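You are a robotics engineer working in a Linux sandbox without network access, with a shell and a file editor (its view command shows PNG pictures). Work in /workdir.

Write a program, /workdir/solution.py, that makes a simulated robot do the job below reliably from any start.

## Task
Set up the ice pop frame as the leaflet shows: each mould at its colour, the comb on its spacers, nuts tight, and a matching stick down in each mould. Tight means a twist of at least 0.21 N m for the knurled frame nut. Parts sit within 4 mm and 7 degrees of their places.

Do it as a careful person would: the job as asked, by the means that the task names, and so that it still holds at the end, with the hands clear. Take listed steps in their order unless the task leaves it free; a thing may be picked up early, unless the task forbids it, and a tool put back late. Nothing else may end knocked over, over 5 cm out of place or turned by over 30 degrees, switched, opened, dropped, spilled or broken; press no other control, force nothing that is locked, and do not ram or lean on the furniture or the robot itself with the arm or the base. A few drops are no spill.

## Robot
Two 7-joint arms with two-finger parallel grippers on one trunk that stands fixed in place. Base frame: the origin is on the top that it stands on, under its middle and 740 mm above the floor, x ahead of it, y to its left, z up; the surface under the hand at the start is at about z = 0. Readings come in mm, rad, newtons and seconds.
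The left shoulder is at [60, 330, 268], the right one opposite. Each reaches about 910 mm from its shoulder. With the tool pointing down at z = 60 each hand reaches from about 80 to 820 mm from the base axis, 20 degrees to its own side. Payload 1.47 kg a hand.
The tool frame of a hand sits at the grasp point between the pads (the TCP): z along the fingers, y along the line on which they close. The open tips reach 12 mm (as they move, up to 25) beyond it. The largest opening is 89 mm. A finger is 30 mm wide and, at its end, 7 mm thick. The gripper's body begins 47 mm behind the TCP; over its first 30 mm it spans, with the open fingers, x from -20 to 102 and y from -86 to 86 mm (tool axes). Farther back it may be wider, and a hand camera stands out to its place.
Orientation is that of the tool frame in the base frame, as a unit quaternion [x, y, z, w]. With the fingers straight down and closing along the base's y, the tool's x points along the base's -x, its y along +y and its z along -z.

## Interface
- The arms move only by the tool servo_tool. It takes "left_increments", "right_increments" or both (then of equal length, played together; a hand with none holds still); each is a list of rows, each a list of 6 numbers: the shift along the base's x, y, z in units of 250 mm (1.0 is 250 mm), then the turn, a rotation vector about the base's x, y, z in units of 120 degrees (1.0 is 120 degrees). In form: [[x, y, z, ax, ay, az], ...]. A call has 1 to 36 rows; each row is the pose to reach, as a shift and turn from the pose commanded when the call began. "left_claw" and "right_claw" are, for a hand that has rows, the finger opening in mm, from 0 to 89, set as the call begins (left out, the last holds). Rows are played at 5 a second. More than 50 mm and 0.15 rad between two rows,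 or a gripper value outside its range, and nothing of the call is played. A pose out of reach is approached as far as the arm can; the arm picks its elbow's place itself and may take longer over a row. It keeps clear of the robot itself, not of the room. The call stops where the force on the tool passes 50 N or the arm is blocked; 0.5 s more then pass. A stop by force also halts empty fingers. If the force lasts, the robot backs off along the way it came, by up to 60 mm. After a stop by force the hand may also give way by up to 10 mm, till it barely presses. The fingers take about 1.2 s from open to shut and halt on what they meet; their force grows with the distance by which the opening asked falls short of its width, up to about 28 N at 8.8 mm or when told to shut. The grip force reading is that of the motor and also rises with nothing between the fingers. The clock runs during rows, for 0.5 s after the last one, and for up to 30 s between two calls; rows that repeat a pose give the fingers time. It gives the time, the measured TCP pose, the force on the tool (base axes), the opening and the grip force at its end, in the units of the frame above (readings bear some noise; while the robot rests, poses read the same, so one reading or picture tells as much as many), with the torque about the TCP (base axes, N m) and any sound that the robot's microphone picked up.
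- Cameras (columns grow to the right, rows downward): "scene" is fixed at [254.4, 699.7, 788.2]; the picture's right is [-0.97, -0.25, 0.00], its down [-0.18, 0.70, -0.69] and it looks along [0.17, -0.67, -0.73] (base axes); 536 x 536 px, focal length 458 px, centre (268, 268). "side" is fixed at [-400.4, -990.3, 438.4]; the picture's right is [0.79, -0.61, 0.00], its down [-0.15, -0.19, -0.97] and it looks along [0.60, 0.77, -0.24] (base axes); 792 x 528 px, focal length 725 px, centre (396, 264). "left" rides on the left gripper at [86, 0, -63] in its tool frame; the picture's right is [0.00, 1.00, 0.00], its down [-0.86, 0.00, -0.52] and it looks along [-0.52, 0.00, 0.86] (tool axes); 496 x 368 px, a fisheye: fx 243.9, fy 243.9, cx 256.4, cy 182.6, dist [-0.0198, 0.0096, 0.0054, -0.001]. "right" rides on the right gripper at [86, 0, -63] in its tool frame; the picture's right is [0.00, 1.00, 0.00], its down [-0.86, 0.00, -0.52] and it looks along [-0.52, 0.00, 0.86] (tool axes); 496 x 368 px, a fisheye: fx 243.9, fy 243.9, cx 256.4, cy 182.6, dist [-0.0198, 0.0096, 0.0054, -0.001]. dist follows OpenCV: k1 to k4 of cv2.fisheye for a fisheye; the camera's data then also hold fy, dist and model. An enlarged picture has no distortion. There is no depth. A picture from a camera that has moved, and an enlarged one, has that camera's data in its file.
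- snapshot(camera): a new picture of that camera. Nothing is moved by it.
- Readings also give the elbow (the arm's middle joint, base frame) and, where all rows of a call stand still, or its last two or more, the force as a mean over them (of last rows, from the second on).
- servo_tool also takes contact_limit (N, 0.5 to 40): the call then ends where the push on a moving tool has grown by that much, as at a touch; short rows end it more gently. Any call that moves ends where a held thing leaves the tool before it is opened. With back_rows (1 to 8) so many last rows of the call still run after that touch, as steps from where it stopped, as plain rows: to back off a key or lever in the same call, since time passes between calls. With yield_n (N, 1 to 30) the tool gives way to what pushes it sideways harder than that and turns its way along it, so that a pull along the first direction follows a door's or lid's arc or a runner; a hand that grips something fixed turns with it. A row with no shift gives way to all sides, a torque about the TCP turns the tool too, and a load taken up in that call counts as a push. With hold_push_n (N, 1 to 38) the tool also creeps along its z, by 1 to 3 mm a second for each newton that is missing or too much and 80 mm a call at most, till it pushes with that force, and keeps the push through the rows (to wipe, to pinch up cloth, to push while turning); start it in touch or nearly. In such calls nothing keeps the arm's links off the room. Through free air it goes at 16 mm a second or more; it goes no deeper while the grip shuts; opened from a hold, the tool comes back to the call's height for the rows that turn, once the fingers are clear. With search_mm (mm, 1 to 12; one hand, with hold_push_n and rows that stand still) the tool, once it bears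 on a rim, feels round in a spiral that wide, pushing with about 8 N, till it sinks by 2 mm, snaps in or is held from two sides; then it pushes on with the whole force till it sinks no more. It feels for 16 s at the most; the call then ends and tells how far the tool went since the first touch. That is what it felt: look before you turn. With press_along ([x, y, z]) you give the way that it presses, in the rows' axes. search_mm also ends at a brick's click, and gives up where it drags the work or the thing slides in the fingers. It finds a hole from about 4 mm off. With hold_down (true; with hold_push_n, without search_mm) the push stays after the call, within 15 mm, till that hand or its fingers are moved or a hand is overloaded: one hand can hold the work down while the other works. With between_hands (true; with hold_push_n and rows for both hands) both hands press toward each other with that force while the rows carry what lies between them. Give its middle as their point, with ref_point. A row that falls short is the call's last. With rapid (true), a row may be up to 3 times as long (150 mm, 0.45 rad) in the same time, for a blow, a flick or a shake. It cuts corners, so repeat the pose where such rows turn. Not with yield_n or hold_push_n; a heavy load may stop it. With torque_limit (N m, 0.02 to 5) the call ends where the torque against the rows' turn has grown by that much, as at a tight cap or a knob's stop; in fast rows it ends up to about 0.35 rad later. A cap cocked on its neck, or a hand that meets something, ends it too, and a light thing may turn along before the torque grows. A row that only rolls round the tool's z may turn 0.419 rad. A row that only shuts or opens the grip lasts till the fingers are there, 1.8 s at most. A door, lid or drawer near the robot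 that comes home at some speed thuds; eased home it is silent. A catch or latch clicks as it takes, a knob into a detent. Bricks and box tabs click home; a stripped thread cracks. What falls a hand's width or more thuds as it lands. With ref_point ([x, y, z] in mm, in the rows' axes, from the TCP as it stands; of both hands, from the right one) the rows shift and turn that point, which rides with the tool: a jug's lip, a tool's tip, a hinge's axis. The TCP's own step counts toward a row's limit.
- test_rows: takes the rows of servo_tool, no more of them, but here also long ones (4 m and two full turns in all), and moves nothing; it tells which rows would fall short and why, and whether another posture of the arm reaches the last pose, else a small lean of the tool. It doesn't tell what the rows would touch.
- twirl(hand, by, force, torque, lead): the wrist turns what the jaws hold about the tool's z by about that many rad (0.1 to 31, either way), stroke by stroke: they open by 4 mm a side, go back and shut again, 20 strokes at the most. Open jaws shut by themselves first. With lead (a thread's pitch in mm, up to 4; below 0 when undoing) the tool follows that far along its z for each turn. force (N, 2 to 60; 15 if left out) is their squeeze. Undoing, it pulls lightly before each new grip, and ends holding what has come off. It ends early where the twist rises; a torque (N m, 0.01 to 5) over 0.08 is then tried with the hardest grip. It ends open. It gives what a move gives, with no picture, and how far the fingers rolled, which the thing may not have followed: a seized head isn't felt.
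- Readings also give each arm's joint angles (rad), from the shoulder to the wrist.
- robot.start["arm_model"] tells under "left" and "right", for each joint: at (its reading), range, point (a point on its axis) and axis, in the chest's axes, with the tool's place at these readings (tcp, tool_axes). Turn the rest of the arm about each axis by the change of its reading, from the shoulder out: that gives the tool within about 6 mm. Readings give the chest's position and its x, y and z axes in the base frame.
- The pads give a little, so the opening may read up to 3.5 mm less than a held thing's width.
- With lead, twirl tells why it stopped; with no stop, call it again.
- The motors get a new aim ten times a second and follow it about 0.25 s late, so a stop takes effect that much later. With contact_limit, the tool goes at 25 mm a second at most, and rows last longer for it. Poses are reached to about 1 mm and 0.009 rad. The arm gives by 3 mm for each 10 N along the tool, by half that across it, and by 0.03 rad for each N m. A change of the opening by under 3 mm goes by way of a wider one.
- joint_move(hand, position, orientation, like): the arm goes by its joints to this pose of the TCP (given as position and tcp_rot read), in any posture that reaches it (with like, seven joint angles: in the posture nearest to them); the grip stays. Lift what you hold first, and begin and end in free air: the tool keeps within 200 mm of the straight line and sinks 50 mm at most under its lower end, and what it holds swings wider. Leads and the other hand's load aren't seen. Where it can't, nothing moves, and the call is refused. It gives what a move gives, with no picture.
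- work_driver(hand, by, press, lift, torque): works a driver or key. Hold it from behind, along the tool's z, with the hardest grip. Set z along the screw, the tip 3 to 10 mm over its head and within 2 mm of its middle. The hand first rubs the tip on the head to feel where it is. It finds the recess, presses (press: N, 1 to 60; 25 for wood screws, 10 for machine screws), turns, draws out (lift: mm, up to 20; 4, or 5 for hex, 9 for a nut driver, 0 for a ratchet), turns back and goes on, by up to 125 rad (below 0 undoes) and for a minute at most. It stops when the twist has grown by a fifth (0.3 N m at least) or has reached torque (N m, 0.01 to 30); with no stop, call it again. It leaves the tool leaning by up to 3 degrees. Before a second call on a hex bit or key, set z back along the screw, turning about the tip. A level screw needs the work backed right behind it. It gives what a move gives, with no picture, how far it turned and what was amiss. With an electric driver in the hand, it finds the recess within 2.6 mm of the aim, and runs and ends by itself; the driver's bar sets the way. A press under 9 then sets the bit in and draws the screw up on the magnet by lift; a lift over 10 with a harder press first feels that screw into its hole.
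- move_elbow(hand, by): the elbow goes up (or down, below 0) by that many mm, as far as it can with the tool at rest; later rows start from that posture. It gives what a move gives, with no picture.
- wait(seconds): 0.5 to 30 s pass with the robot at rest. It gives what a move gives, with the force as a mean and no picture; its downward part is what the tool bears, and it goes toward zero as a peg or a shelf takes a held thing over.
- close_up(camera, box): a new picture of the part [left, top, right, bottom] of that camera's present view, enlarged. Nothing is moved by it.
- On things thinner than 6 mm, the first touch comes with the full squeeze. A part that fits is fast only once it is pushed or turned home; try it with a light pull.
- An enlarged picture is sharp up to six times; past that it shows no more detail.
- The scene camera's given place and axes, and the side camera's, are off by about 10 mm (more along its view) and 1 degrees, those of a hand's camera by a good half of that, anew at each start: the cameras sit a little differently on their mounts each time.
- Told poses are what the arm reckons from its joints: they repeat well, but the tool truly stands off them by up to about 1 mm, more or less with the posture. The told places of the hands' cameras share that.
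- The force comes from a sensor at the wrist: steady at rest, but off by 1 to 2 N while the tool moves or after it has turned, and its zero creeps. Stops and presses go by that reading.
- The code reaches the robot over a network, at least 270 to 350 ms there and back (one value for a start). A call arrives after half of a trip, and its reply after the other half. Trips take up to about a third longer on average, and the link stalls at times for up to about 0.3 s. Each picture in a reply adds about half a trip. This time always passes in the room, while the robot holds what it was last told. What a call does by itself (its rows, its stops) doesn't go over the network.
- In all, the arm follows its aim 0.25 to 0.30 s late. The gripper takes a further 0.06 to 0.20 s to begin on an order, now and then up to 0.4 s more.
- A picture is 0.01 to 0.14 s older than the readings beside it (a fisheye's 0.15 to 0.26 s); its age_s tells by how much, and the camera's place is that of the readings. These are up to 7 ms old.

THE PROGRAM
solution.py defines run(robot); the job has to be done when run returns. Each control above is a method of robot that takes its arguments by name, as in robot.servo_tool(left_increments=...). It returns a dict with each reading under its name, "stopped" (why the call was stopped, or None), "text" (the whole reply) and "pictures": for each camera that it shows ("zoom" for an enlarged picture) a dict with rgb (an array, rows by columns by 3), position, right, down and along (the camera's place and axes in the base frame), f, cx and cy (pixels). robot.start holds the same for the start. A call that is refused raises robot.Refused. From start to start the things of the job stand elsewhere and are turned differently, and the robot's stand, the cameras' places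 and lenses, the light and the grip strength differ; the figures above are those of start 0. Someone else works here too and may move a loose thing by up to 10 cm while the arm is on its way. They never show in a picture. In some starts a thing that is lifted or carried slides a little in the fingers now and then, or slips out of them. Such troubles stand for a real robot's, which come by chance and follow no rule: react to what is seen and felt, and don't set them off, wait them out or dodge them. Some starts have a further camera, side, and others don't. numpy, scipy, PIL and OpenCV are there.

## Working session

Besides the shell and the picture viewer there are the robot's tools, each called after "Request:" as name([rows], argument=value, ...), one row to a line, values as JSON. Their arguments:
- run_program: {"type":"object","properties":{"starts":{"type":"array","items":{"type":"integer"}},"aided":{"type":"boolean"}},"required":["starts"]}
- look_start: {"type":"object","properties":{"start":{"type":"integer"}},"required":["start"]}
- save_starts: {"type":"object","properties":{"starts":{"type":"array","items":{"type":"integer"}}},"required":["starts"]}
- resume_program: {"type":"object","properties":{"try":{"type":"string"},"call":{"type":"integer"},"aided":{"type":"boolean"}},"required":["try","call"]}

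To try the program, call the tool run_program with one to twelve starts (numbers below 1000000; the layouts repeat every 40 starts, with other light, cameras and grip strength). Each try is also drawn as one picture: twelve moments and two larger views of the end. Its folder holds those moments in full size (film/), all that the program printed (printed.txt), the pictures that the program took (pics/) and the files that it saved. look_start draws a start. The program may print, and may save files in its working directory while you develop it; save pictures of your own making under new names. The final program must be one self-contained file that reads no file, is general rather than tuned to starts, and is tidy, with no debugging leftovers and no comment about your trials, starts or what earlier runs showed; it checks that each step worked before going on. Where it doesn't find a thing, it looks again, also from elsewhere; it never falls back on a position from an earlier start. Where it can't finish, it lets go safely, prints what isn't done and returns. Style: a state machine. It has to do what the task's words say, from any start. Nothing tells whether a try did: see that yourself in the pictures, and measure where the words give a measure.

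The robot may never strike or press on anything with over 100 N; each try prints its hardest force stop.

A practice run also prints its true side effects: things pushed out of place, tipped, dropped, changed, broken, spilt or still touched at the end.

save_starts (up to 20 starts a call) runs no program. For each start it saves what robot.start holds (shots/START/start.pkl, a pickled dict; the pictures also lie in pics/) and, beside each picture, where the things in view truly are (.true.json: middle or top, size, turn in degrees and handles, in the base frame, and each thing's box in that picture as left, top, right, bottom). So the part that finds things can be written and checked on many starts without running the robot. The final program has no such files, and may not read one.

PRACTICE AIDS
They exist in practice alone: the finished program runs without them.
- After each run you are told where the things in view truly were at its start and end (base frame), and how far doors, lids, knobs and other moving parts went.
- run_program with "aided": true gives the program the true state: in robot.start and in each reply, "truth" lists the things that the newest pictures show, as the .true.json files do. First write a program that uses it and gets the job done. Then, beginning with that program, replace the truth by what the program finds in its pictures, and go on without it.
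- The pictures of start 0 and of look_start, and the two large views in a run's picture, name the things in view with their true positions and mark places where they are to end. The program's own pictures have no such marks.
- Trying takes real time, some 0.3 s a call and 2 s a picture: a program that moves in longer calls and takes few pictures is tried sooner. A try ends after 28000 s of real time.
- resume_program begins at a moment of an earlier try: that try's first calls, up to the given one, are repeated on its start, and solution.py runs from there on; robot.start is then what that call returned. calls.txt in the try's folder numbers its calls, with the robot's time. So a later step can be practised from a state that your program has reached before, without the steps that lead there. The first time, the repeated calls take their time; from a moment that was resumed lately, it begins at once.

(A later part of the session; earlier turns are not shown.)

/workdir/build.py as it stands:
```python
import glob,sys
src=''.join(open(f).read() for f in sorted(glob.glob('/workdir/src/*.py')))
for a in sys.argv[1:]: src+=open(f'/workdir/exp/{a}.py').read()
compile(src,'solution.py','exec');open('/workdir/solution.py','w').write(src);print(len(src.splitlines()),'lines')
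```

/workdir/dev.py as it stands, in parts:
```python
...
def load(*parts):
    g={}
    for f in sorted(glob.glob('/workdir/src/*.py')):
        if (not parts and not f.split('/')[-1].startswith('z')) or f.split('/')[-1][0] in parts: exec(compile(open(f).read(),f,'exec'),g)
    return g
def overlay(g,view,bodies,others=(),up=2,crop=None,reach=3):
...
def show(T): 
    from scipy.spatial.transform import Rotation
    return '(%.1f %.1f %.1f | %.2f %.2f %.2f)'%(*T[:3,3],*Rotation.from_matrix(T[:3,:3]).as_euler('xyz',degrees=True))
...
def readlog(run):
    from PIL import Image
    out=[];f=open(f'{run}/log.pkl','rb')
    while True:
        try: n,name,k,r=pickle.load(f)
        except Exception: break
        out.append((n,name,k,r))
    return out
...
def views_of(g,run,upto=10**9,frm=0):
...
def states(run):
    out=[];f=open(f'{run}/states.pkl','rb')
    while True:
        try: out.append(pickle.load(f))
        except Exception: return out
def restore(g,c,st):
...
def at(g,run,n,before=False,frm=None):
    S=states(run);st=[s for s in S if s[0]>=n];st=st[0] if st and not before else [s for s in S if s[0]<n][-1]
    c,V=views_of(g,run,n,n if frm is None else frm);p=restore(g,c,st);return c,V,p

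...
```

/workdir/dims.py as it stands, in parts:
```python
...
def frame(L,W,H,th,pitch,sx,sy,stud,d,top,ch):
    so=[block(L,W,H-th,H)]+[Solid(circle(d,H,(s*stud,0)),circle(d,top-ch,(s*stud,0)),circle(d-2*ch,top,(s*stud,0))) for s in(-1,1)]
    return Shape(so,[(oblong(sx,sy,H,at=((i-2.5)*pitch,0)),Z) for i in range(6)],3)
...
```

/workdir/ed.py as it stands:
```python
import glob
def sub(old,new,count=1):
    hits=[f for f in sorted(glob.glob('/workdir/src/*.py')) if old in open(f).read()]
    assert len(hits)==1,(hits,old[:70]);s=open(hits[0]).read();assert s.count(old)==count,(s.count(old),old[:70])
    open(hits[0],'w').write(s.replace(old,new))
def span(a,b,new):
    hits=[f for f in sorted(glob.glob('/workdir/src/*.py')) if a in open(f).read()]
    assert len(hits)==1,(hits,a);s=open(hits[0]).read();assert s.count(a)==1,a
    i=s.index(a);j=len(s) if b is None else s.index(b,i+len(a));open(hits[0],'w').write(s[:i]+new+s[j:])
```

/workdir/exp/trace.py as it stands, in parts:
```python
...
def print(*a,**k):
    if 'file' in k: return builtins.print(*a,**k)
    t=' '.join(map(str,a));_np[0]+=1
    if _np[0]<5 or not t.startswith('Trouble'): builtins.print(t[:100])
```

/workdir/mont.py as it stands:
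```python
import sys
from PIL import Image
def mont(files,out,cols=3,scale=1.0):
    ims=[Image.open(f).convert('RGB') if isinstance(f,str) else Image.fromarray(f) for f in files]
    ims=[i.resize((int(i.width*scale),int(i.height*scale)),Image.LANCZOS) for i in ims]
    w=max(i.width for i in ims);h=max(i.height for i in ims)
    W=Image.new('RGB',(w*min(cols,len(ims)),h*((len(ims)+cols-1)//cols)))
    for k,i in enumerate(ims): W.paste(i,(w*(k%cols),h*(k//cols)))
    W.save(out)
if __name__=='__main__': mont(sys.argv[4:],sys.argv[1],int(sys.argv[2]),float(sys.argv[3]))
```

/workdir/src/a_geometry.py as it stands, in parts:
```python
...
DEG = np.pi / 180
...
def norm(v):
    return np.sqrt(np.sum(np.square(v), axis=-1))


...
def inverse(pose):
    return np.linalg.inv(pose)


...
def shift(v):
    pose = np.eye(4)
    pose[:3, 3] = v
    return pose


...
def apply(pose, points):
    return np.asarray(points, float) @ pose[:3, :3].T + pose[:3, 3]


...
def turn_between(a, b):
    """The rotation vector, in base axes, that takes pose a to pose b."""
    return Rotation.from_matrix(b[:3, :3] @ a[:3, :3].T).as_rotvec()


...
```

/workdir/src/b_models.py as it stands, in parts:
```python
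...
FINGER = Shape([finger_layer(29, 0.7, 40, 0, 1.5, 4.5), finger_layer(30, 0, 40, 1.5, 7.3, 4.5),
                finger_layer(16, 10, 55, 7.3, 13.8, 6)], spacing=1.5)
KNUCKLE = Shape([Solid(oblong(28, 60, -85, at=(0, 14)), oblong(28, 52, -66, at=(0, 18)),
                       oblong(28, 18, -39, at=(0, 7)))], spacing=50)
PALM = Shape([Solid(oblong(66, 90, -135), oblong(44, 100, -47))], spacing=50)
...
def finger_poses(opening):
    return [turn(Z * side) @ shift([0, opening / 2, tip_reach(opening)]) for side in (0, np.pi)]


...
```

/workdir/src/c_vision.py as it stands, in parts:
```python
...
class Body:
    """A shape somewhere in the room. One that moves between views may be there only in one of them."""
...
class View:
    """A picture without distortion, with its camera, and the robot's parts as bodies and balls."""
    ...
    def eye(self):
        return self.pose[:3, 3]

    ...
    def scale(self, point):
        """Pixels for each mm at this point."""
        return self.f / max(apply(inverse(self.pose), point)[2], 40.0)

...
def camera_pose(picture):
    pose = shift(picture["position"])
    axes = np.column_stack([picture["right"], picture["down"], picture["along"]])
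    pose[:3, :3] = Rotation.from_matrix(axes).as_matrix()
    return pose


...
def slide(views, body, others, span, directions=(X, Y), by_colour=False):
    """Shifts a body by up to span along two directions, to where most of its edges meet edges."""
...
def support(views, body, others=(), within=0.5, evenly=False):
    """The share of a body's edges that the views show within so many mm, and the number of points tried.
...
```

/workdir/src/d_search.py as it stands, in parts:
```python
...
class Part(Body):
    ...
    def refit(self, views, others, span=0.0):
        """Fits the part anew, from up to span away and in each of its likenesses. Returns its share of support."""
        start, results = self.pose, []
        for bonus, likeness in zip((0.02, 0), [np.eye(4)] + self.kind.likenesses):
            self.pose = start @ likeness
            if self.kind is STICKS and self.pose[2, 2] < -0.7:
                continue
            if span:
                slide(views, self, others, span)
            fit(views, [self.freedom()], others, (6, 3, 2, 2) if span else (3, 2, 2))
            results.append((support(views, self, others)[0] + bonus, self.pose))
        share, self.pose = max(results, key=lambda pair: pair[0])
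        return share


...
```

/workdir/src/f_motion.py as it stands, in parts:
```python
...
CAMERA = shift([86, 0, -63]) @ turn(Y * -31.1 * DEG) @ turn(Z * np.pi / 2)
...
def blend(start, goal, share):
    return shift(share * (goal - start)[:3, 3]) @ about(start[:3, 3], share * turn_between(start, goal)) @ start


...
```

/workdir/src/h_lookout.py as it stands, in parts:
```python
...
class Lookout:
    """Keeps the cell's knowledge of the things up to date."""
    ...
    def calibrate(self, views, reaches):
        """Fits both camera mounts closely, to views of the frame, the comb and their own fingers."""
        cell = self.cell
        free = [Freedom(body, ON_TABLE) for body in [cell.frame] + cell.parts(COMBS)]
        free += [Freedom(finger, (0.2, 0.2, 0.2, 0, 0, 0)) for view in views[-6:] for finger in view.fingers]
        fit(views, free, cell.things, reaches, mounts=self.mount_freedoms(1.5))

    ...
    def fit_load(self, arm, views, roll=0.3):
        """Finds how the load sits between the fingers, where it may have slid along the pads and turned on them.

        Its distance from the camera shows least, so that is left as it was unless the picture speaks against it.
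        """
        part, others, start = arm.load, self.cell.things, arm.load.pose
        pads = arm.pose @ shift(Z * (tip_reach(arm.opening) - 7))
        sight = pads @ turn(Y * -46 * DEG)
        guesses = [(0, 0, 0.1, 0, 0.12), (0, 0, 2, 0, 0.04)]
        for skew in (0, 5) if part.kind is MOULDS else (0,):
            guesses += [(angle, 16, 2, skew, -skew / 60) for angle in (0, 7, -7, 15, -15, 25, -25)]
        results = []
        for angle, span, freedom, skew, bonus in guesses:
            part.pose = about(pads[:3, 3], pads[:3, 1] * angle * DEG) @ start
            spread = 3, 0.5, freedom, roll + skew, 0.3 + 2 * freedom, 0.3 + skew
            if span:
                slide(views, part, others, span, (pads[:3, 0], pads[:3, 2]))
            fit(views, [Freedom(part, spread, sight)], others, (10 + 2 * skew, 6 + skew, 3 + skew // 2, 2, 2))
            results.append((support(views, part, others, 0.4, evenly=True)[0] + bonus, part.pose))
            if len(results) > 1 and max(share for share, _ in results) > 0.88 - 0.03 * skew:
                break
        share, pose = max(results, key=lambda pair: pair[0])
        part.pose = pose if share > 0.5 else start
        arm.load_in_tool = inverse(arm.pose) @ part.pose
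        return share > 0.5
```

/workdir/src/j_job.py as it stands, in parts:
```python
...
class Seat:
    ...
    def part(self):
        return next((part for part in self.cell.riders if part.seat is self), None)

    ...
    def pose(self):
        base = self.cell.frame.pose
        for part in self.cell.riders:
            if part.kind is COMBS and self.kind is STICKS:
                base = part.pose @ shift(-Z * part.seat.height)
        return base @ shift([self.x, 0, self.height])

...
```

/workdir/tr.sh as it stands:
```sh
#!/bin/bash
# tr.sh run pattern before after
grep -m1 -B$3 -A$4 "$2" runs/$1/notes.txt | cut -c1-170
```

View /workdir/v/a.png

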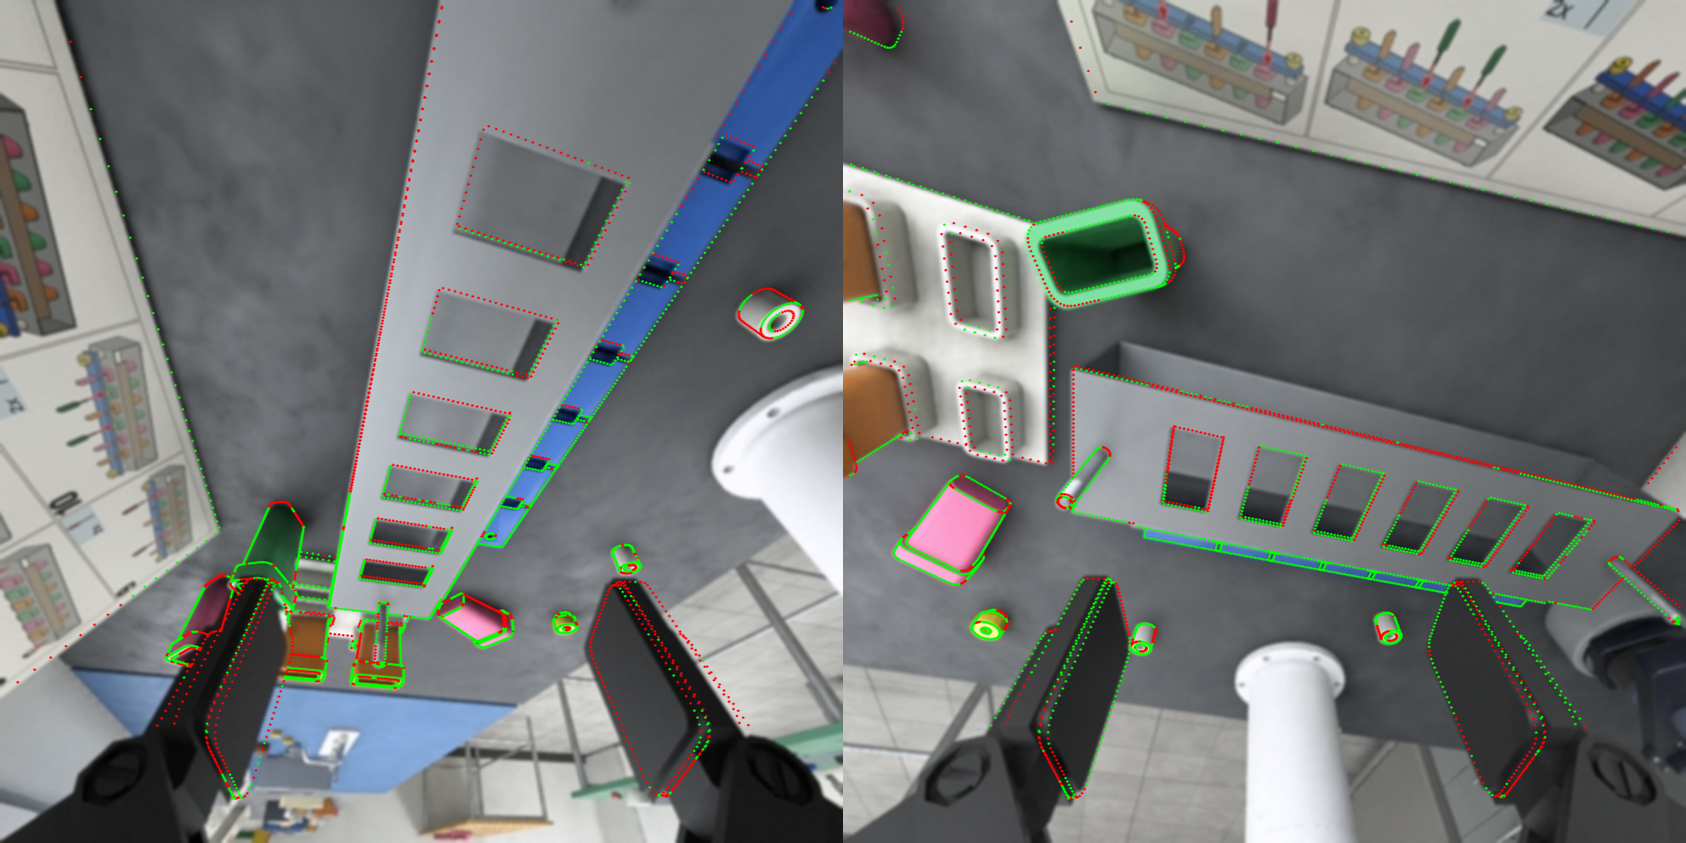

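```bash
cd /workdir && grep -n "    def picture" -A24 src/f_motion.py | cut -d- -f2- | head -50; cat > d59.py <<'EOF'
from dev import *
import sys
g=load();globals().update(g)
for run in sys.argv[1:]:
    L=readlog(run);cur={};R={'left':[],'right':[]}
    for n,name,k,r in L:
        if isinstance(r,str): continue
        if name=='close_up':
            h=k['camera'];T=shift(cur[h+'_position']);T[:3,:3]=Rotation.from_quat(cur[h+'_tcp_rot']).as_matrix()
            D=inverse(T)@camera_pose(r['pictures']['zoom']);R[h].append([n,*D[:3,3]])
        else: cur.update(r)
    for h in R:
        A=np.array(R[h]);d=norm(A[:,1:]-np.median(A[:,1:],0));print(run[-3:],h,np.median(A[:,1:],0).round(1),np.percentile(d,[50,90,100]).round(2),[(int(a[0]),(a[1:]-np.median(A[:,1:],0)).round(1).tolist()) for a in A if a[0] in(38,41,175,176)])
print([e for e in L if e[0]==38 or e[0]==41][0][3].keys())
EOF
python3 d59.py runs/042_start313 runs/040_start253
```

```text
139:    def picture(self, point=None, width=None, slope=1.0):
        """A view that is so many mm wide about a point, or else a wide one whose borders lie at that slope."""
        size, f = np.array(self.lens["rgb"].shape[1::-1]), self.lens["f"]
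        centre = np.array([self.lens["cx"], 0.0])
        if point is not None:
            local = apply(inverse(self.pose @ CAMERA @ self.mount.pose), point)
            centre += [0, self.lens["cy"]] + f * np.arctan2(norm(local[:2]), local[2]) * unit(local[:2])
            slope = min(slope, width / 2 / norm(local))
        half = min(f * np.arctan(np.sqrt(2) * slope) / np.sqrt(2), size[1] / 2)
        centre = np.clip(centre, half, size - half)
        reply = self.cell.call("close_up", camera=self.hand, box=[int(v) for v in (*(centre - half), *(centre + half))])
        hand = [Body(shape, self.pose @ pose) for shape in (FINGER, KNUCKLE) for pose in finger_poses(self.opening)]
        balls = np.vstack([self.linkage.balls(self.joints), self.other.balls(self.other.joints), STAND_BALLS[9:]])
        return View(reply["pictures"]["zoom"], self.mount, hand + [Body(PALM, self.pose)] + self.cell.trunk, balls)

154:    def picture_of(self, part):
        return self.picture(part.bulk, 600 if part.kind is COMBS else 170, slope=1.4)

    def rows(self, poses):
        start = self.aim
        rows = [[*(pose[:3, 3] - start[:3, 3]) / 250, *turn_between(start, pose) / (120 * DEG)] for pose in poses]
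        return {f"{self.hand}_increments": np.array(rows).tolist()}

    def one_call(self, poses):
        """As many of these poses as one call can take."""
        start = self.pose
        return list(itertools.takewhile(lambda pose: norm(turn_between(start, pose)) < 3.0, poses[:34]))

    def play(self, poses, claw=None, **options):
        """Takes the tool through these poses. Returns why it was stopped, or None."""
        if claw is not None:
            options[f"{self.hand}_claw"] = float(claw)
        stopped = self.cell.call("servo_tool", **self.rows(poses), **options)["stopped"]
        off = norm(self.pose[:3, 3] - poses[-1][:3, 3]) > 2.5 or norm(turn_between(self.pose, poses[-1])) > 0.02
        self.aim = blend(poses[-1], self.pose, 1.0 if stopped or off else 0.2)
        if self.load and not self.is_gripping:
            self.cell.call("wait", seconds=1.5)
        if self.load and ("left the tool" in (stopped or "") or not self.is_gripping):
            raise Trouble(f"the {self.load} slipped out of the fingers")
        return stopped
313 left [ 86.1   0.2 -63.1] [0.61 1.08 2.02] [(38, [0.5, -1.1, -0.3]), (41, [0.3, 0.8, 0.1]), (175, [-0.3, -0.5, -0.6]), (176, [-0.3, -0.4, -0.6])]
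313 right [ 85.9  -0.2 -63.4] [0.56 1.06 1.42] []
253 left [ 86.2   0.2 -63.2] [0.62 0.96 1.35] [(175, [-0.7, -0.1, 0.1]), (176, [-0.7, -0.1, 0.1])]
253 right [ 86.2   0.4 -63.3] [0.72 1.31 1.61] [(41, [1.0, -1.1, 0.6])]
dict_keys(['stopped', 'text', 't', 'left_position', 'left_tcp_rot', 'left_wrist_force', 'left_moment', 'left_gripper_width', 'left_gripper_force', 'left_joint angles', 'left_elbow', 'right_position', 'right_tcp_rot', 'right_wrist_force', 'right_moment', 'right_gripper_width', 'right_gripper_force', 'right_joint angles', 'right_elbow', "left joints allow a turn about the tool's z of", 'chest position', 'chest axes', 'pictures'])
```

```bash
cd /workdir && cat > d59.py <<'EOF'
from dev import *
import sys
g=load();globals().update(g)
def tool(r,h):
    T=shift(r[h+'_position']);T[:3,:3]=Rotation.from_quat(r[h+'_tcp_rot']).as_matrix();return T
for run in sys.argv[1:]:
    L=readlog(run);cur={};R=[]
    for n,name,k,r in L:
        if isinstance(r,str): continue
        if name=='close_up':
            h=k['camera'];C=camera_pose(r['pictures']['zoom']);D=inverse(tool(r,h)@CAMERA)@C;E=inverse(tool(cur,h))@tool(r,h)
            R.append([n,*D[:3,3],*turn_between(np.eye(4),D)/DEG,*E[:3,3],*turn_between(np.eye(4),E)/DEG,r['t']-cur['t'],r['pictures']['zoom']['age_s']])
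        cur.update(r)
    A=np.array(R);np.set_printoptions(suppress=True,linewidth=200);print(run[-3:],A.mean(0)[1:].round(2),'\n   ',A.std(0)[1:].round(2))
    if run.endswith('313'): print(A[np.isin(A[:,0],(35,38,41,55,175,176))].round(2))
EOF
python3 d59.py runs/042_start313 runs/040_start253
```

```text
Traceback (most recent call last):
  File "/workdir/d59.py", line 11, in <module>
    h=k['camera'];C=camera_pose(r['pictures']['zoom']);D=inverse(tool(r,h)@CAMERA)@C;E=inverse(tool(cur,h))@tool(r,h)
                                                                 ~~~~^^^^^
  File "/workdir/d59.py", line 5, in tool
    T=shift(r[h+'_position']);T[:3,:3]=Rotation.from_quat(r[h+'_tcp_rot']).as_matrix();return T
            ~^^^^^^^^^^^^^^^
KeyError: 'right_position'
```

```bash
cd /workdir && cat > d59.py <<'EOF'
from dev import *
import sys
g=load();globals().update(g)
np.set_printoptions(suppress=True,linewidth=200)
def one(run):
    st=[s for s in states(run) if s[1]=='survey'][0]
    c,V,p=at(g,run,st[0],frm=0);L=Lookout(c);told=[v.told for v in V];out=[]
    D=np.array([[*(inverse(v.tool)@v.told@inverse(CAMERA))[:3,3],*turn_between(np.eye(4),inverse(v.tool)@v.told@inverse(CAMERA))/DEG] for v in V])
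    for w in (0,.5,1):
        restore(g,c,st)
        for v,t in zip(V,told): v.told=blend(t,v.tool@CAMERA,w)
        L.calibrate(V,(4,3,2,2));out.append('%.2f %.2f'%(support(V,c.frame,c.things)[0],np.mean([support([v],f,[])[0] for v in V for f in v.fingers])))
    return run[-3:],out,D.mean(0).round(2),D.std(0).round(2)
from multiprocessing import Pool
with Pool(2) as P:
    for r in P.map(one,sys.argv[1:]): print(*r)
EOF
python3 d59.py runs/042_*
```

```text
290 ['0.89 0.54', '0.88 0.63', '0.88 0.69'] [ 0.17 -0.08 -0.46  0.01  0.01  0.02] [0.45 0.53 0.38 0.1  0.09 0.08]
296 ['0.86 0.58', '0.87 0.62', '0.85 0.64'] [ 0.09 -0.14 -0.4   0.04 -0.01 -0.07] [0.48 0.56 0.32 0.1  0.1  0.09]
300 ['0.80 0.52', '0.81 0.60', '0.80 0.64'] [ 0.12  0.21 -0.37  0.01  0.   -0.07] [0.26 0.41 0.24 0.1  0.11 0.08]
301 ['0.81 0.59', '0.82 0.65', '0.80 0.67'] [ 0.18 -0.15 -0.26 -0.    0.01  0.02] [0.38 0.48 0.52 0.06 0.11 0.08]
310 ['0.84 0.54', '0.88 0.63', '0.86 0.65'] [ 0.19  0.01 -0.35 -0.08 -0.02  0.04] [0.63 0.63 0.45 0.08 0.15 0.08]
311 ['0.87 0.56', '0.89 0.63', '0.89 0.65'] [ 0.22  0.04 -0.39  0.05 -0.01 -0.04] [0.49 0.55 0.38 0.09 0.07 0.07]
313 ['0.70 0.44', '0.71 0.44', '0.70 0.45'] [ 0.07 -0.19 -0.27  0.01  0.02  0.  ] [0.49 0.46 0.38 0.1  0.09 0.08]
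314 ['0.87 0.55', '0.86 0.63', '0.84 0.65'] [ 0.19 -0.05 -0.31  0.03  0.01  0.03] [0.51 0.46 0.39 0.11 0.16 0.09]
315 ['0.86 0.65', '0.86 0.71', '0.85 0.75'] [ 0.21  0.15 -0.14  0.04 -0.01 -0.01] [0.58 0.47 0.27 0.06 0.1  0.08]
318 ['0.86 0.55', '0.87 0.61', '0.87 0.63'] [ 0.19  0.22 -0.15  0.02 -0.02 -0.03] [0.54 0.37 0.29 0.08 0.11 0.08]
327 ['0.81 0.56', '0.85 0.61', '0.85 0.66'] [ 0.02  0.06 -0.44 -0.02  0.01 -0.01] [0.43 0.48 0.34 0.15 0.17 0.1 ]
328 ['0.89 0.60', '0.89 0.67', '0.88 0.69'] [ 0.17  0.01 -0.39 -0.01 -0.04 -0.04] [0.51 0.49 0.27 0.07 0.12 0.09]
```

```bash
cd /workdir && cat > d58.py <<'EOF'
from dev import *
import sys,time
g=load();globals().update(g)
run=sys.argv[1]
st=[s for s in states(run) if s[1]=='survey'][0]
c,V,p=at(g,run,st[0],frm=0);L=Lookout(c)
for v in V: v.told=v.tool@CAMERA
def rep(t):
    print(t,show(c.frame.pose),*[(show(a.mount.pose),'%.2f'%support([v for v in V if v.arm is a],c.frame,c.things)[0],'%.2f'%np.mean([support([v],f,[])[0] for v in V if v.arm is a for f in v.fingers])) for a in c.arms])
rep('start')
for d in [(0,0,4),(0,0,-4),(0,3,0),(0,-3,0),(3,0,0),(-3,0,0)]:
    restore(g,c,st);c.arms[0].mount.pose=c.arms[0].mount.pose@shift(d);L.calibrate(V,(6,4));L.calibrate(V,(4,3,2,2));rep(d)
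for a in c.arms: print({k:v for k,v in a.lens.items() if k in('f','fy','cx','cy','dist')})
restore(g,c,st);L.calibrate(V,(4,3,2,2))
ims=[overlay(g,v,v.fingers,c.things,up=3) for v in V if v.n in(35,38,49)]
mont([im[950:1480,200:1300] for im in ims],'v/a.png',1,.9)
EOF
python3 d58.py runs/042_start313
```

```text
start (292.3 151.9 0.0 | -0.00 0.00 -133.17) ('(-8.2 0.2 -2.1 | 0.27 1.16 -0.76)', '0.56', '0.35') ('(3.0 4.4 -0.1 | -0.19 0.57 -0.50)', '0.87', '0.37')
(0, 0, 4) (292.4 152.6 0.0 | 0.00 0.00 -133.09) ('(-8.4 -0.1 -2.1 | 0.21 1.16 -0.80)', '0.62', '0.37') ('(2.0 4.3 -0.1 | -0.26 0.71 -0.59)', '0.86', '0.68')
(0, 0, -4) (292.5 152.6 0.0 | 0.00 0.00 -133.11) ('(-8.6 -0.2 -2.1 | 0.19 1.18 -0.79)', '0.62', '0.39') ('(2.0 4.4 -0.1 | -0.26 0.70 -0.58)', '0.86', '0.67')
(0, 3, 0) (292.4 152.6 0.0 | 0.00 0.00 -133.10) ('(-8.2 0.2 -2.2 | 0.26 1.13 -0.81)', '0.63', '0.36') ('(2.0 4.3 -0.1 | -0.26 0.70 -0.59)', '0.86', '0.68')
(0, -3, 0) (292.5 152.6 0.0 | 0.00 0.00 -133.14) ('(-8.6 -0.4 -2.0 | 0.16 1.19 -0.77)', '0.63', '0.40') ('(2.1 4.3 -0.1 | -0.27 0.70 -0.56)', '0.85', '0.67')
(3, 0, 0) (292.3 152.7 0.0 | 0.00 0.00 -133.11) ('(-7.9 0.2 -2.3 | 0.26 1.10 -0.82)', '0.65', '0.37') ('(2.0 4.3 -0.1 | -0.25 0.70 -0.58)', '0.85', '0.67')
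(-3, 0, 0) (292.6 152.6 0.0 | 0.00 0.00 -133.13) ('(-8.7 -0.2 -2.0 | 0.19 1.20 -0.77)', '0.62', '0.38') ('(2.1 4.3 -0.1 | -0.27 0.71 -0.56)', '0.85', '0.67')
{'f': 243.9, 'cx': 256.4, 'cy': 182.6, 'fy': 243.9, 'dist': array([-0.0198,  0.0096,  0.0054, -0.001 ])}
{'f': 243.9, 'cx': 256.4, 'cy': 182.6, 'fy': 243.9, 'dist': array([-0.0198,  0.0096,  0.0054, -0.001 ])}
```

View /workdir/v/a.png

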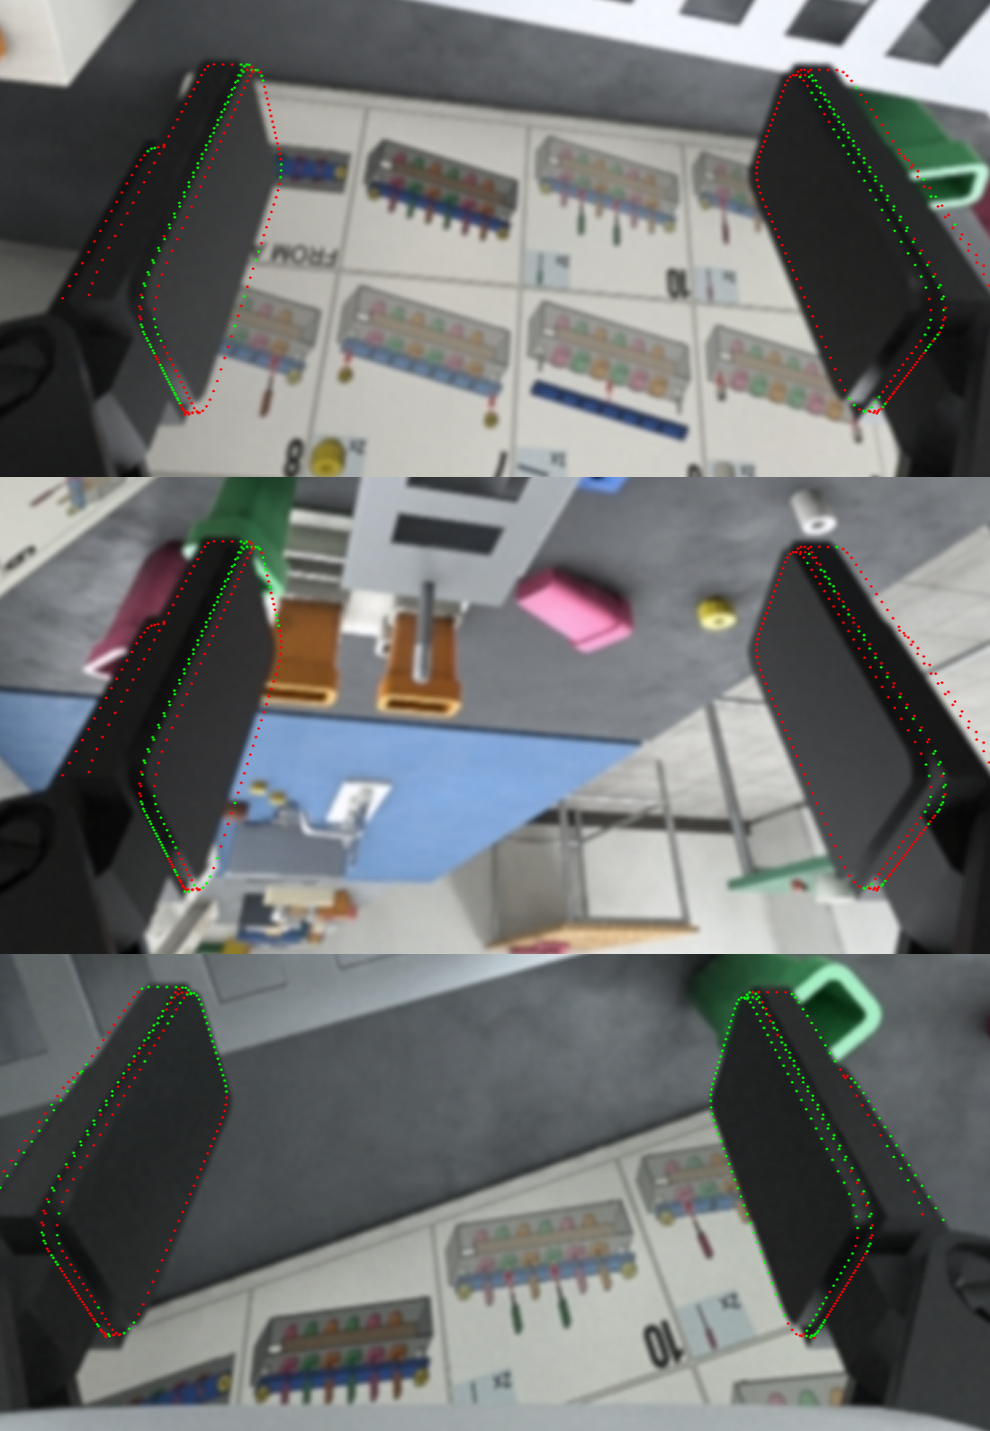

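```bash
cd /workdir && cat > d60.py <<'EOF'
from dev import *
import sys,time
g=load();globals().update(g)
run,n=sys.argv[1],int(sys.argv[2])
S=states(run);st=[s for s in S if s[0]<n-1][-1];print(st[:2])
c,V,p=at(g,run,n,True,n-1);p=restore(g,c,st);a=V[0].arm;a.load=p;V=V[::-1];start=p.pose
sup=g['support']
def spy(views,part,*k,**kw):
    r=sup(views,part,*k,**kw);print(show(inverse(a.pose)@part.pose@inverse(start)@a.pose),'%.2f'%r[0]);return r
g['support']=spy
print([v.scale(p.bulk) for v in V]);Lookout(c).fit_load(a,V);p.pose=start
mont([overlay(g,V[0],[p]+V[0].fingers,c.things)],'v/a.png',1,.8)
EOF
python3 d60.py runs/042_start313 176
```

```text
(174, 'carry')
[np.float64(7.3240063759971425), np.float64(2.5823743605161407)]
(-0.5 0.1 -0.5 | -0.06 0.06 0.01) 0.40
(0.7 0.2 -1.1 | 0.04 -1.06 -0.01) 0.42
(1.5 -0.1 -3.5 | 0.01 -0.32 -0.00) 0.51
(1.2 -0.3 -5.6 | 0.03 7.00 -0.01) 0.47
(6.4 -0.3 -7.7 | 0.09 -7.54 -0.02) 0.56
(-19.9 0.1 17.2 | -0.01 20.93 -0.01) 0.60
(5.6 -0.1 -3.6 | -0.09 -10.57 0.02) 0.50
(4.8 -0.0 -14.1 | -0.01 27.06 -0.00) 0.51
(-2.4 0.1 18.2 | 0.00 -29.31 -0.01) 0.41
```

View /workdir/v/a.png

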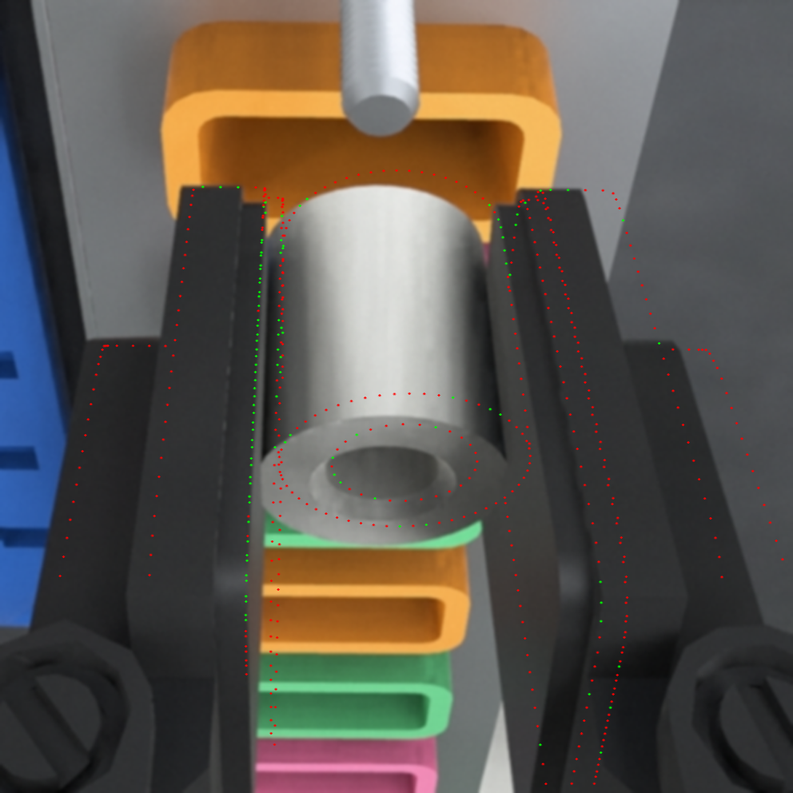

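```bash
cd /workdir && cat > d61.py <<'EOF'
# all in-hand fits of some runs, redone with the present code, against what the run found
from dev import *
import sys,re
g=load();globals().update(g)
def one(run):
    out=[];S=states(run);old={int(l.split()[0]):float(l.split()[-2]) for l in open(run+'/notes.txt') if ' load [' in l}
    for s0,st in zip(S,S[1:]):
        if st[1]!='aim' or st[4] is None or s0[1]!='carry' or ('042' in run and st[0]>330): continue
        n=st[0];c,V=views_of(g,run,n,n-1);was=restore(g,c,st).pose;p=restore(g,c,s0);a=V[0].arm;a.load=p;V=V[::-1];start=p.pose
        roll=abs(np.arcsin(np.clip(1,-1,1)))*0
        ok=Lookout(c).fit_load(a,V);new=p.pose;s=support(V,p,c.things,.4,evenly=True)[0];p.pose=was;s1=support(V,p,c.things,.4,evenly=True)[0]
        out.append((run[-12:],n,p.kind.name,s1,s,norm((new-was)[:3,3]),norm((was-start)[:3,3]),norm((new-start)[:3,3])))
    return out
from multiprocessing import Pool
with Pool(2) as P: R=sum(P.map(one,sys.argv[1:]),[])
for k in 'mould spacer comb nut stick'.split():
    A=np.array([r[3:] for r in R if r[2]==k],float);print(k,len(A),'old',np.percentile(A[:,0],[0,10,50]).round(2),'new',np.percentile(A[:,1],[0,10,50]).round(2),'diff',np.percentile(A[:,2],[50,90,100]).round(1))
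for r in R:
    if r[5]>3 or r[4]<.55: print(*r[:3],*['%.2f'%x for x in r[3:]])
EOF
python3 - <<'EOF'
from ed import *
sub('''        hand = [Body(shape, self.pose @ pose) for shape in (FINGER, KNUCKLE) for pose in finger_poses(self.opening)]
''','''        picture = reply["pictures"]["zoom"]
        tool = camera_pose(picture) @ inverse(CAMERA)
        hand = [Body(shape, tool @ pose) for shape in (FINGER, KNUCKLE) for pose in finger_poses(self.opening)]
''')
sub('''View(reply["pictures"]["zoom"], self.mount, hand + [Body(PALM, self.pose)]''','''View(picture, self.mount, hand + [Body(PALM, tool)]''')
sub('''            if span:
                slide(views, part, others, span, (pads[:3, 0], pads[:3, 2]))
''','''            if span:
                slide(views, part, others, span, (pads[:3, 0], pads[:3, 2]))
            slide(views, part, others, 2.5, (sight[:3, 0], sight[:3, 1]))
''')
sub('''            results.append((support(views, part, others, 0.4, evenly=True)[0] + bonus, part.pose))
''','''            slip = norm(apply(part.pose @ inverse(start), pads[:3, 3]) - pads[:3, 3])
            results.append((support(views, part, others, 0.4, evenly=True)[0] + bonus - (slip / 60) ** 2, part.pose))
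''')
EOF
time python3 d61.py runs/040_* runs/042_start313 runs/039_*
```

```text
mould 155 old [0.68 0.78 0.85] new [0.76 0.83 0.87] diff [0.1 0.2 1.8]
spacer 49 old [0.54 0.73 0.84] new [0.67 0.78 0.86] diff [ 0.2  0.9 17.8]
comb 23 old [0.68 0.78 0.92] new [0.76 0.86 0.93] diff [0.1 0.4 1.5]
nut 45 old [0.74 0.83 0.92] new [0.83 0.87 0.93] diff [0.1 0.5 2.6]
stick 133 old [0.64 0.75 0.86] new [0.68 0.8  0.87] diff [0.1 0.8 2.6]
042_start313 176 spacer 0.60 0.85 17.85 17.27 2.31
real	1m43.721s
user	3m22.287s
sys	0m1.196s
```

```bash
cd /workdir && cat > d59.py <<'EOF'
from dev import *
import sys
g=load();globals().update(g)
np.set_printoptions(suppress=True,linewidth=200)
def tool(r,h):
    T=shift(r[h+'_position']);T[:3,:3]=Rotation.from_quat(r[h+'_tcp_rot']).as_matrix();return T
R=[]
for run in sys.argv[1:]:
    L=[e for e in readlog(run) if not isinstance(e[3],str)];cur={}
    for i,(n,name,k,r) in enumerate(L):
        if name=='close_up':
            h=k['camera'];C=camera_pose(r['pictures']['zoom'])@inverse(CAMERA)
            nx=next((e for e in L[i+1:] if h+'_position' in e[3]),None)
            if nx and nx[1]=='servo_tool' and h+'_increments' not in nx[2]:
                R.append([*(inverse(tool(cur,h))@C)[:3,3],*(inverse(tool(nx[3],h))@C)[:3,3],*(inverse(tool(cur,h))@tool(nx[3],h))[:3,3]])
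        cur.update(r)
A=np.array(R);print(len(A),A.mean(0).round(2),A.std(0).round(2))
EOF
python3 d59.py runs/040_*; grep -c " feel " runs/039_*/notes.txt runs/040_*/notes.txt | cut -d: -f2 | tr '\n' ' '; for r in runs/039_* runs/040_*; do awk '/ == /{k=$5} / feel /{print k}' $r/notes.txt; done | sort | uniq -c
```

```text
326 [ 0.24  0.   -0.31  0.27  0.02 -0.28 -0.03 -0.02 -0.04] [0.64 0.5  0.43 0.6  0.46 0.36 0.32 0.33 0.33]
2 1 2 1 2 1 1 0 0 0 0 1 0 0 1 2 2 5 1 1 0 3 2 0      10 comb
      9 nut
      7 spacer
      2 stick
```

```bash
cd /workdir && ./tr.sh 042_start296 "would fall short" 5 8; sed -n 108,118p runs/042_start296/notes.txt | cut -c1-170; ./tr.sh 042_start318 "fell short" 5 7; sed -n 164,196p src/f_motion.py; sed -n 228,395p src/f_motion.py
```

```text
198   332     frame True [-0.1 -0.2 -0.3|-0.0 -0.0 0.0] 0.96 168
198   332     refit white spacer [0.2 0.6 0.0|0.0 -0.0 -0.0] 0.99
198   332 == white spacer (150.7 -212.5 0.0|-0.0 -0.0 -76.9) left w20/34 p-10 r0 cost 4.6 -> white spacer at +170 mm cpu 0.5
202   338     refit white spacer [-0.3 -0.6 0.0|0.0 -0.0 -0.0] 0.98
204   344   grip 19.7 [ 0.  -0.3  0.2]
218   368 TROUBLE travel the left hand would fall short
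218   368 TROUBLE carry the left hand would fall short
219   370   recover cpu 0.0
226   379     frame True [0.3 0.5 0.5|-0.0 0.0 -0.0] 0.93 428
231   382     load [0.0 0.5 -0.0|-0.2 -0.3 0.0] 0.78 234
231   382     frame True [0.6 -0.4 0.1|0.0 0.0 0.0] 0.93 203
232   387   lower [0.0 0.1 -0.5|-0.1 -0.2 0.1] [ 0.3  0.  -0.1] [-0.02  0.04  0.  ]
235   390     frame True [-0.2 -0.3 -0.0|0.0 0.0 -0.1] 0.97 175
235   390     refit white spacer [-0.0 -0.1 0.0|0.0 -0.0 0.0] 0.92
314   657 stopped twirl the twist at the wrist rose to the torque asked for
314   657   tighten [-0.7 -0.5 3.7|0.0 0.0 0.0] [0.2 0.5 0.1] [-0.06  0.02  0.  ]
317   660     frame True [-0.5 -0.5 -0.3|-0.0 -0.0 0.1] 0.99 88
317   660     refit yellow nut [-0.1 -0.1 0.0|0.0 -0.0 -0.0] 0.92
317   660 == yellow nut (166.3 -297.6 0.0|-0.0 -0.0 -56.3) left w28/42 p-20 r0 cost 7.1 -> yellow nut at +170 mm cpu 0.4
339   703 TROUBLE travel the left hand would fall short
339   703 == yellow nut (166.3 -297.6 0.0|-0.0 -0.0 -56.3) left w28/42 p-20 r0 cost 13.4 -> yellow nut at +170 mm cpu 1.4
342   708 TROUBLE travel the left hand would fall short
342   708 == yellow nut (166.3 -297.6 0.0|-0.0 -0.0 -56.3) right w28/42 p-30 r0 cost 15.5 -> yellow nut at +170 mm cpu 1.9
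348   723     refit yellow nut [-0.3 -0.3 0.0|0.0 0.0 0.0] 0.92
350   728   grip 25.8 [-0.1  0.1  0.2]
254   562     refit yellow nut [-0.1 -0.0 0.0|0.0 0.0 -0.0] 0.82
254   562 == yellow nut (165.3 -298.2 0.0|-0.0 -0.0 -11.2) left w28/42 p-20 r0 cost 7.2 -> yellow nut at +170 mm cpu 0.3
258   568     refit yellow nut [-0.4 -0.9 0.0|0.0 0.0 0.0] 0.83
260   573   grip 27.1 [ 0.6 -0.2  2.3]
265   583 REFUSED joint_move it found no way there; nothing moved
267   586 TROUBLE travel the right hand fell short
267   586 TROUBLE carry the right hand fell short
268   588   recover cpu 0.0
275   600     frame True [0.2 -0.3 0.3|-0.0 0.0 -0.1] 0.97 312
280   603     load [0.9 -0.1 0.9|-0.2 -0.0 0.1] 0.93 318
280   603     frame True [0.2 -0.4 0.0|0.0 0.0 0.0] 0.91 126
281   608 stopped servo_tool stopped in row 7 (left hand): the force on the tool changed by as much as was asked; the commanded pose now lies on the row's line, as far al
281   608   lower [0.0 0.3 -0.5|0.1 -0.2 0.1] [-0.4  0.4  0.4] [-0.02 -0.05  0.01]
    def one_call(self, poses):
        """As many of these poses as one call can take."""
        start = self.pose
        return list(itertools.takewhile(lambda pose: norm(turn_between(start, pose)) < 3.0, poses[:34]))

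    def play(self, poses, claw=None, **options):
        """Takes the tool through these poses. Returns why it was stopped, or None."""
        if claw is not None:
            options[f"{self.hand}_claw"] = float(claw)
        stopped = self.cell.call("servo_tool", **self.rows(poses), **options)["stopped"]
        off = norm(self.pose[:3, 3] - poses[-1][:3, 3]) > 2.5 or norm(turn_between(self.pose, poses[-1])) > 0.02
        self.aim = blend(poses[-1], self.pose, 1.0 if stopped or off else 0.2)
        if self.load and not self.is_gripping:
            self.cell.call("wait", seconds=1.5)
        if self.load and ("left the tool" in (stopped or "") or not self.is_gripping):
            raise Trouble(f"the {self.load} slipped out of the fingers")
        return stopped

    def grip_to(self, opening):
        self.play([self.aim], opening)

    def can_reach(self, poses):
        return "fall short" not in self.cell.call("test_rows", **self.rows(poses))["text"]

    def confirm(self, poses):
        if not self.can_reach(poses):
            raise NoWay(f"the {self.hand} hand would fall short")

    def move(self, poses):
        """Plays poses through free air, and makes sure that the last one was reached."""
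        stopped = self.play(poses)
        if stopped or norm(self.pose[:3, 3] - poses[-1][:3, 3]) > 8 or norm(turn_between(self.pose, poses[-1])) > 0.06:
            raise Trouble(stopped or f"the {self.hand} hand fell short")
    def raised(self, joints, z):
        """The angles with the tool at height z, drawn in or let out as far as the arm's reach needs."""
        pose = self.linkage.forward(joints)[0]
        out = unit((pose[:3, 3] - self.linkage.shoulder) * [1, 1, 0])
        for stretch in (0, -50, 50, -130):
            angles = self.linkage.follow(joints, shift(Z * (z - pose[2, 3]) + out * stretch) @ pose, swivel=0.0)
            if angles is not None:
                return angles
        return joints

    def stations(self, knots):
        """Joint angles along straight lines between these knots, half a row apart, with a rest at each knot."""
        path = []
        for start, end in zip(knots, knots[1:]):
            poses = [self.linkage.forward(joints)[0] for joints in np.linspace(start, end, 9)]
            rows = np.cumsum([0] + [max(norm(b[:3, 3] - a[:3, 3]) / 42, norm(turn_between(a, b)) / 0.128, 1e-6)
                                    for a, b in zip(poses, poses[1:])])
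            if rows[-1] > 0.03:
                shares = np.interp(np.linspace(0, rows[-1], 2 * int(rows[-1]) + 3), rows, np.linspace(0, 1, 9))
                path += [start + share * (end - start) for share in shares[1:]] + [end, end]
        return path[:-2] or [knots[-1]] * 2

    def route(self, end, space):
        """The best way to these joint angles, straight or up, over and down, or None."""
        start, carried = self.joints, self.carried_balls()
        least = min(4, *[self.gap(space, joints, carried) for joints in (start, end)]) - 0.7
        top = max(self.linkage.forward(joints)[0][2, 3] for joints in (start, end))
        best, best_cost = None, np.inf
        for rise in (None, 0, 35, 80, 140, 220):
            knots = [start, end] if rise is None else [start, *[self.raised(q, top + rise) for q in (start, end)], end]
            path = self.stations(knots)
            cost = len(path)
            for joints in path:
                gap = self.gap(space, joints, carried) if cost < best_cost else -np.inf
                cost += np.square(max(0, 26 - gap) / 7) if gap > least else np.inf
            if cost < best_cost:
                best, best_cost = path, cost
        return best

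    def detour(self, end, space):
        """A way to these joint angles round whatever is in between, with ample room if possible, or None."""
        return self.grow_way(end, space, 25) or self.grow_way(end, space, 12)

    def grow_way(self, end, space, room):
        """A way that keeps this much room, grown at random from both of its ends, or None."""
        start, carried, dice = self.linkage.posture(self.pose), self.carried_balls(), np.random.default_rng(0)
        ends = np.array([self.joints if start is None else start, end])
        least = np.array([self.gap(space, joints, carried) - 1 for joints in ends])

        def is_free(joints):
            out = (self.linkage.forward(joints)[1][4] - self.linkage.shoulder) @ turn(Z * self.linkage.sense * joints[0])[:3, 0]
            needed = min(room, *(least + 25 * np.abs(joints - ends).max(1)))
            return out > 75 and self.gap(space, joints, carried) > needed

        def is_open(a, b):
            return all(map(is_free, np.linspace(b, a, 2 + int(np.abs((a - b) * JOINT_LEVERS).sum() / 25))[:-1]))

        trees = [[[joints]] for joints in ends]
        for _ in range(400):
            target = dice.uniform([ends[:, 0].min() - 0.6, -1.1, 0, 0.8, 0, -0.5, -2.8],
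                                  [ends[:, 0].max() + 0.6, 0.8, 0, 2.8, 0, 0.5, 2.8])
            target[5] += np.pi - target[1] - target[3]
            reached = []
            for tree in sorted(trees, key=len):
                chain = min(tree, key=lambda chain: norm((chain[-1] - target) * JOINT_LEVERS))
                if not reached:
                    target = chain[-1] + (target - chain[-1]) * min(1, 120 / norm((target - chain[-1]) * JOINT_LEVERS))
                if not is_open(chain[-1], target):
                    break
                tree.append(chain + [target])
                reached.append(tree)
            if len(reached) == 2:
                rest, knots = trees[0][-1][1:] + trees[1][-1][-2::-1], [ends[0]]
                while rest:
                    skip = next((k for k in range(len(rest) - 1, 0, -1) if is_open(knots[-1], rest[k])), 0)
                    knots, rest = knots + [rest[skip]], rest[skip + 1:]
                return self.stations(knots)
        return None

    def drive(self, path, goal, onward=()):
        """Follows a route. Where the elbow would stray too far from it, the arm first takes the planned posture."""
        rows = [(joints, self.linkage.forward(joints)[0]) for joints in path[1:-1:2]] + [(path[-1], goal)]
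        space = self.shared_space()
        while rows:
            usable = max(1, self.rows_in_posture(space, rows))
            poses = self.one_call([pose for _, pose in rows[:usable]])
            if len(poses) > 3:
                self.confirm(poses)
            self.move(poses)
            planned, rows = rows[len(poses) - 1][0], rows[len(poses):]
            ahead = rows[:6] or [(self.linkage.follow(planned, pose, swivel=0.0), pose) for pose in onward]
            if self.rows_in_posture(space, ahead) < len(ahead):
                self.take_posture(planned, poses[-1])

    def take_posture(self, joints, pose):
        """Goes over to these joint angles for the same pose, or failing that lifts the elbow out of harm's way."""
        try:
            self.cell.call("joint_move", hand=self.hand, position=pose[:3, 3].tolist(), like=joints.tolist(),
                           orientation=Rotation.from_matrix(pose[:3, :3]).as_quat().tolist())
        except Trouble:
            self.cell.call("move_elbow", hand=self.hand, by=300)
        self.aim = self.pose

    def rows_in_posture(self, space, rows):
        """How many of these rows the arm can take with its links close enough to the planned ones."""
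        joints = self.joints
        for count, (planned, pose) in enumerate(rows):
            joints = self.linkage.follow(joints, pose)
            if joints is None or planned is None:
                return count
            links = self.linkage.balls(joints)[3:]
            off = norm(links - self.linkage.balls(planned)[3:]).max()
            if off > 230 or (off > 30 and space.gap(links) < 22) or abs(joints[2]) > max(1.3, abs(planned[2]) + 0.5):
                return count
        return len(rows)

    def travel(self, goal, opening=None, onward=(), later=()):
        """Goes to a pose in free air, from which the onward poses can be reached.

        The other arm makes way for these and for the later poses. The fingers close to the opening before the
        way, or open to it after it.
        """
        if opening and opening < self.opening - 1:
            self.grip_to(opening)
        end, space = self.linkage.posture(goal), self.cell.space(self.load)
        path = None if end is None else self.route(end, space) or self.detour(end, space)
        if not path:
            raise NoWay(f"no free way for the {self.hand} arm")
        postures = path[::-2] + [self.linkage.follow(end, pose) for pose in [*onward, shift(Z * 40) @ goal]]
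        postures += map(self.linkage.posture, later)
        self.other.make_way(np.vstack([self.balls(joints) for joints in postures if joints is not None]))
        self.drive(path, goal, onward)
        if opening and opening > self.opening + 1:
            self.grip_to(opening)
        if onward:
            self.confirm(onward)

    def gap_to(self, joints, swept):
        """How far the arm is from the balls that the other one sweeps. Its shoulder can't leave, and needs less room."""
        gaps = ball_gaps(self.balls(joints), swept)
        return min(gaps[3:].min(), 1.5 * gaps[:3].min())

    def make_way(self, swept):
        """Parks the arm clear of these balls, and well away from the work, unless it is clear already."""
        if self.gap_to(self.joints, swept) > 45:
            return
        space = self.shared_space()
        roll = np.clip(self.joints[6], -2.5, 2.5)
        postures = [np.array([bearing, shoulder, 0, elbow, 0, np.pi - shoulder - elbow, roll])
                    for bearing in np.arange(-160, 161, 20) * DEG
                    for shoulder, elbow in ((-0.5, 2.35), (0.0, 1.9), (0.3, 1.2), (-0.7, 1.9))]
        work = swept[:, :3].mean(0)
        postures.sort(key=lambda joints: np.abs(joints - self.joints).max()
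                      - min(norm(self.linkage.forward(joints)[0][:3, 3] - work), 750) / 280)
        parkings = [(joints, self.gap_to(joints, swept)) for joints in postures
                    if self.gap(space, joints, self.carried_balls()) > 15]
        parkings.sort(key=lambda pair: -min(pair[1], 100) // 10)
        for way, count in ((self.route, 12), (self.detour, 2)):
            for joints, gap in parkings[:count]:
                if gap > 25 and (path := way(joints, space)):
                    with contextlib.suppress(NoWay):
                        self.drive(path, self.linkage.forward(joints)[0])
                        if self.gap_to(self.joints, swept) < min(gap - 5, 60):
                            self.take_posture(joints, self.aim)
                        return
        raise NoWay(f"the {self.hand} arm can't make way")
```

```bash
cd /workdir && python3 build.py logtail trace
```

```text
2515 lines
```

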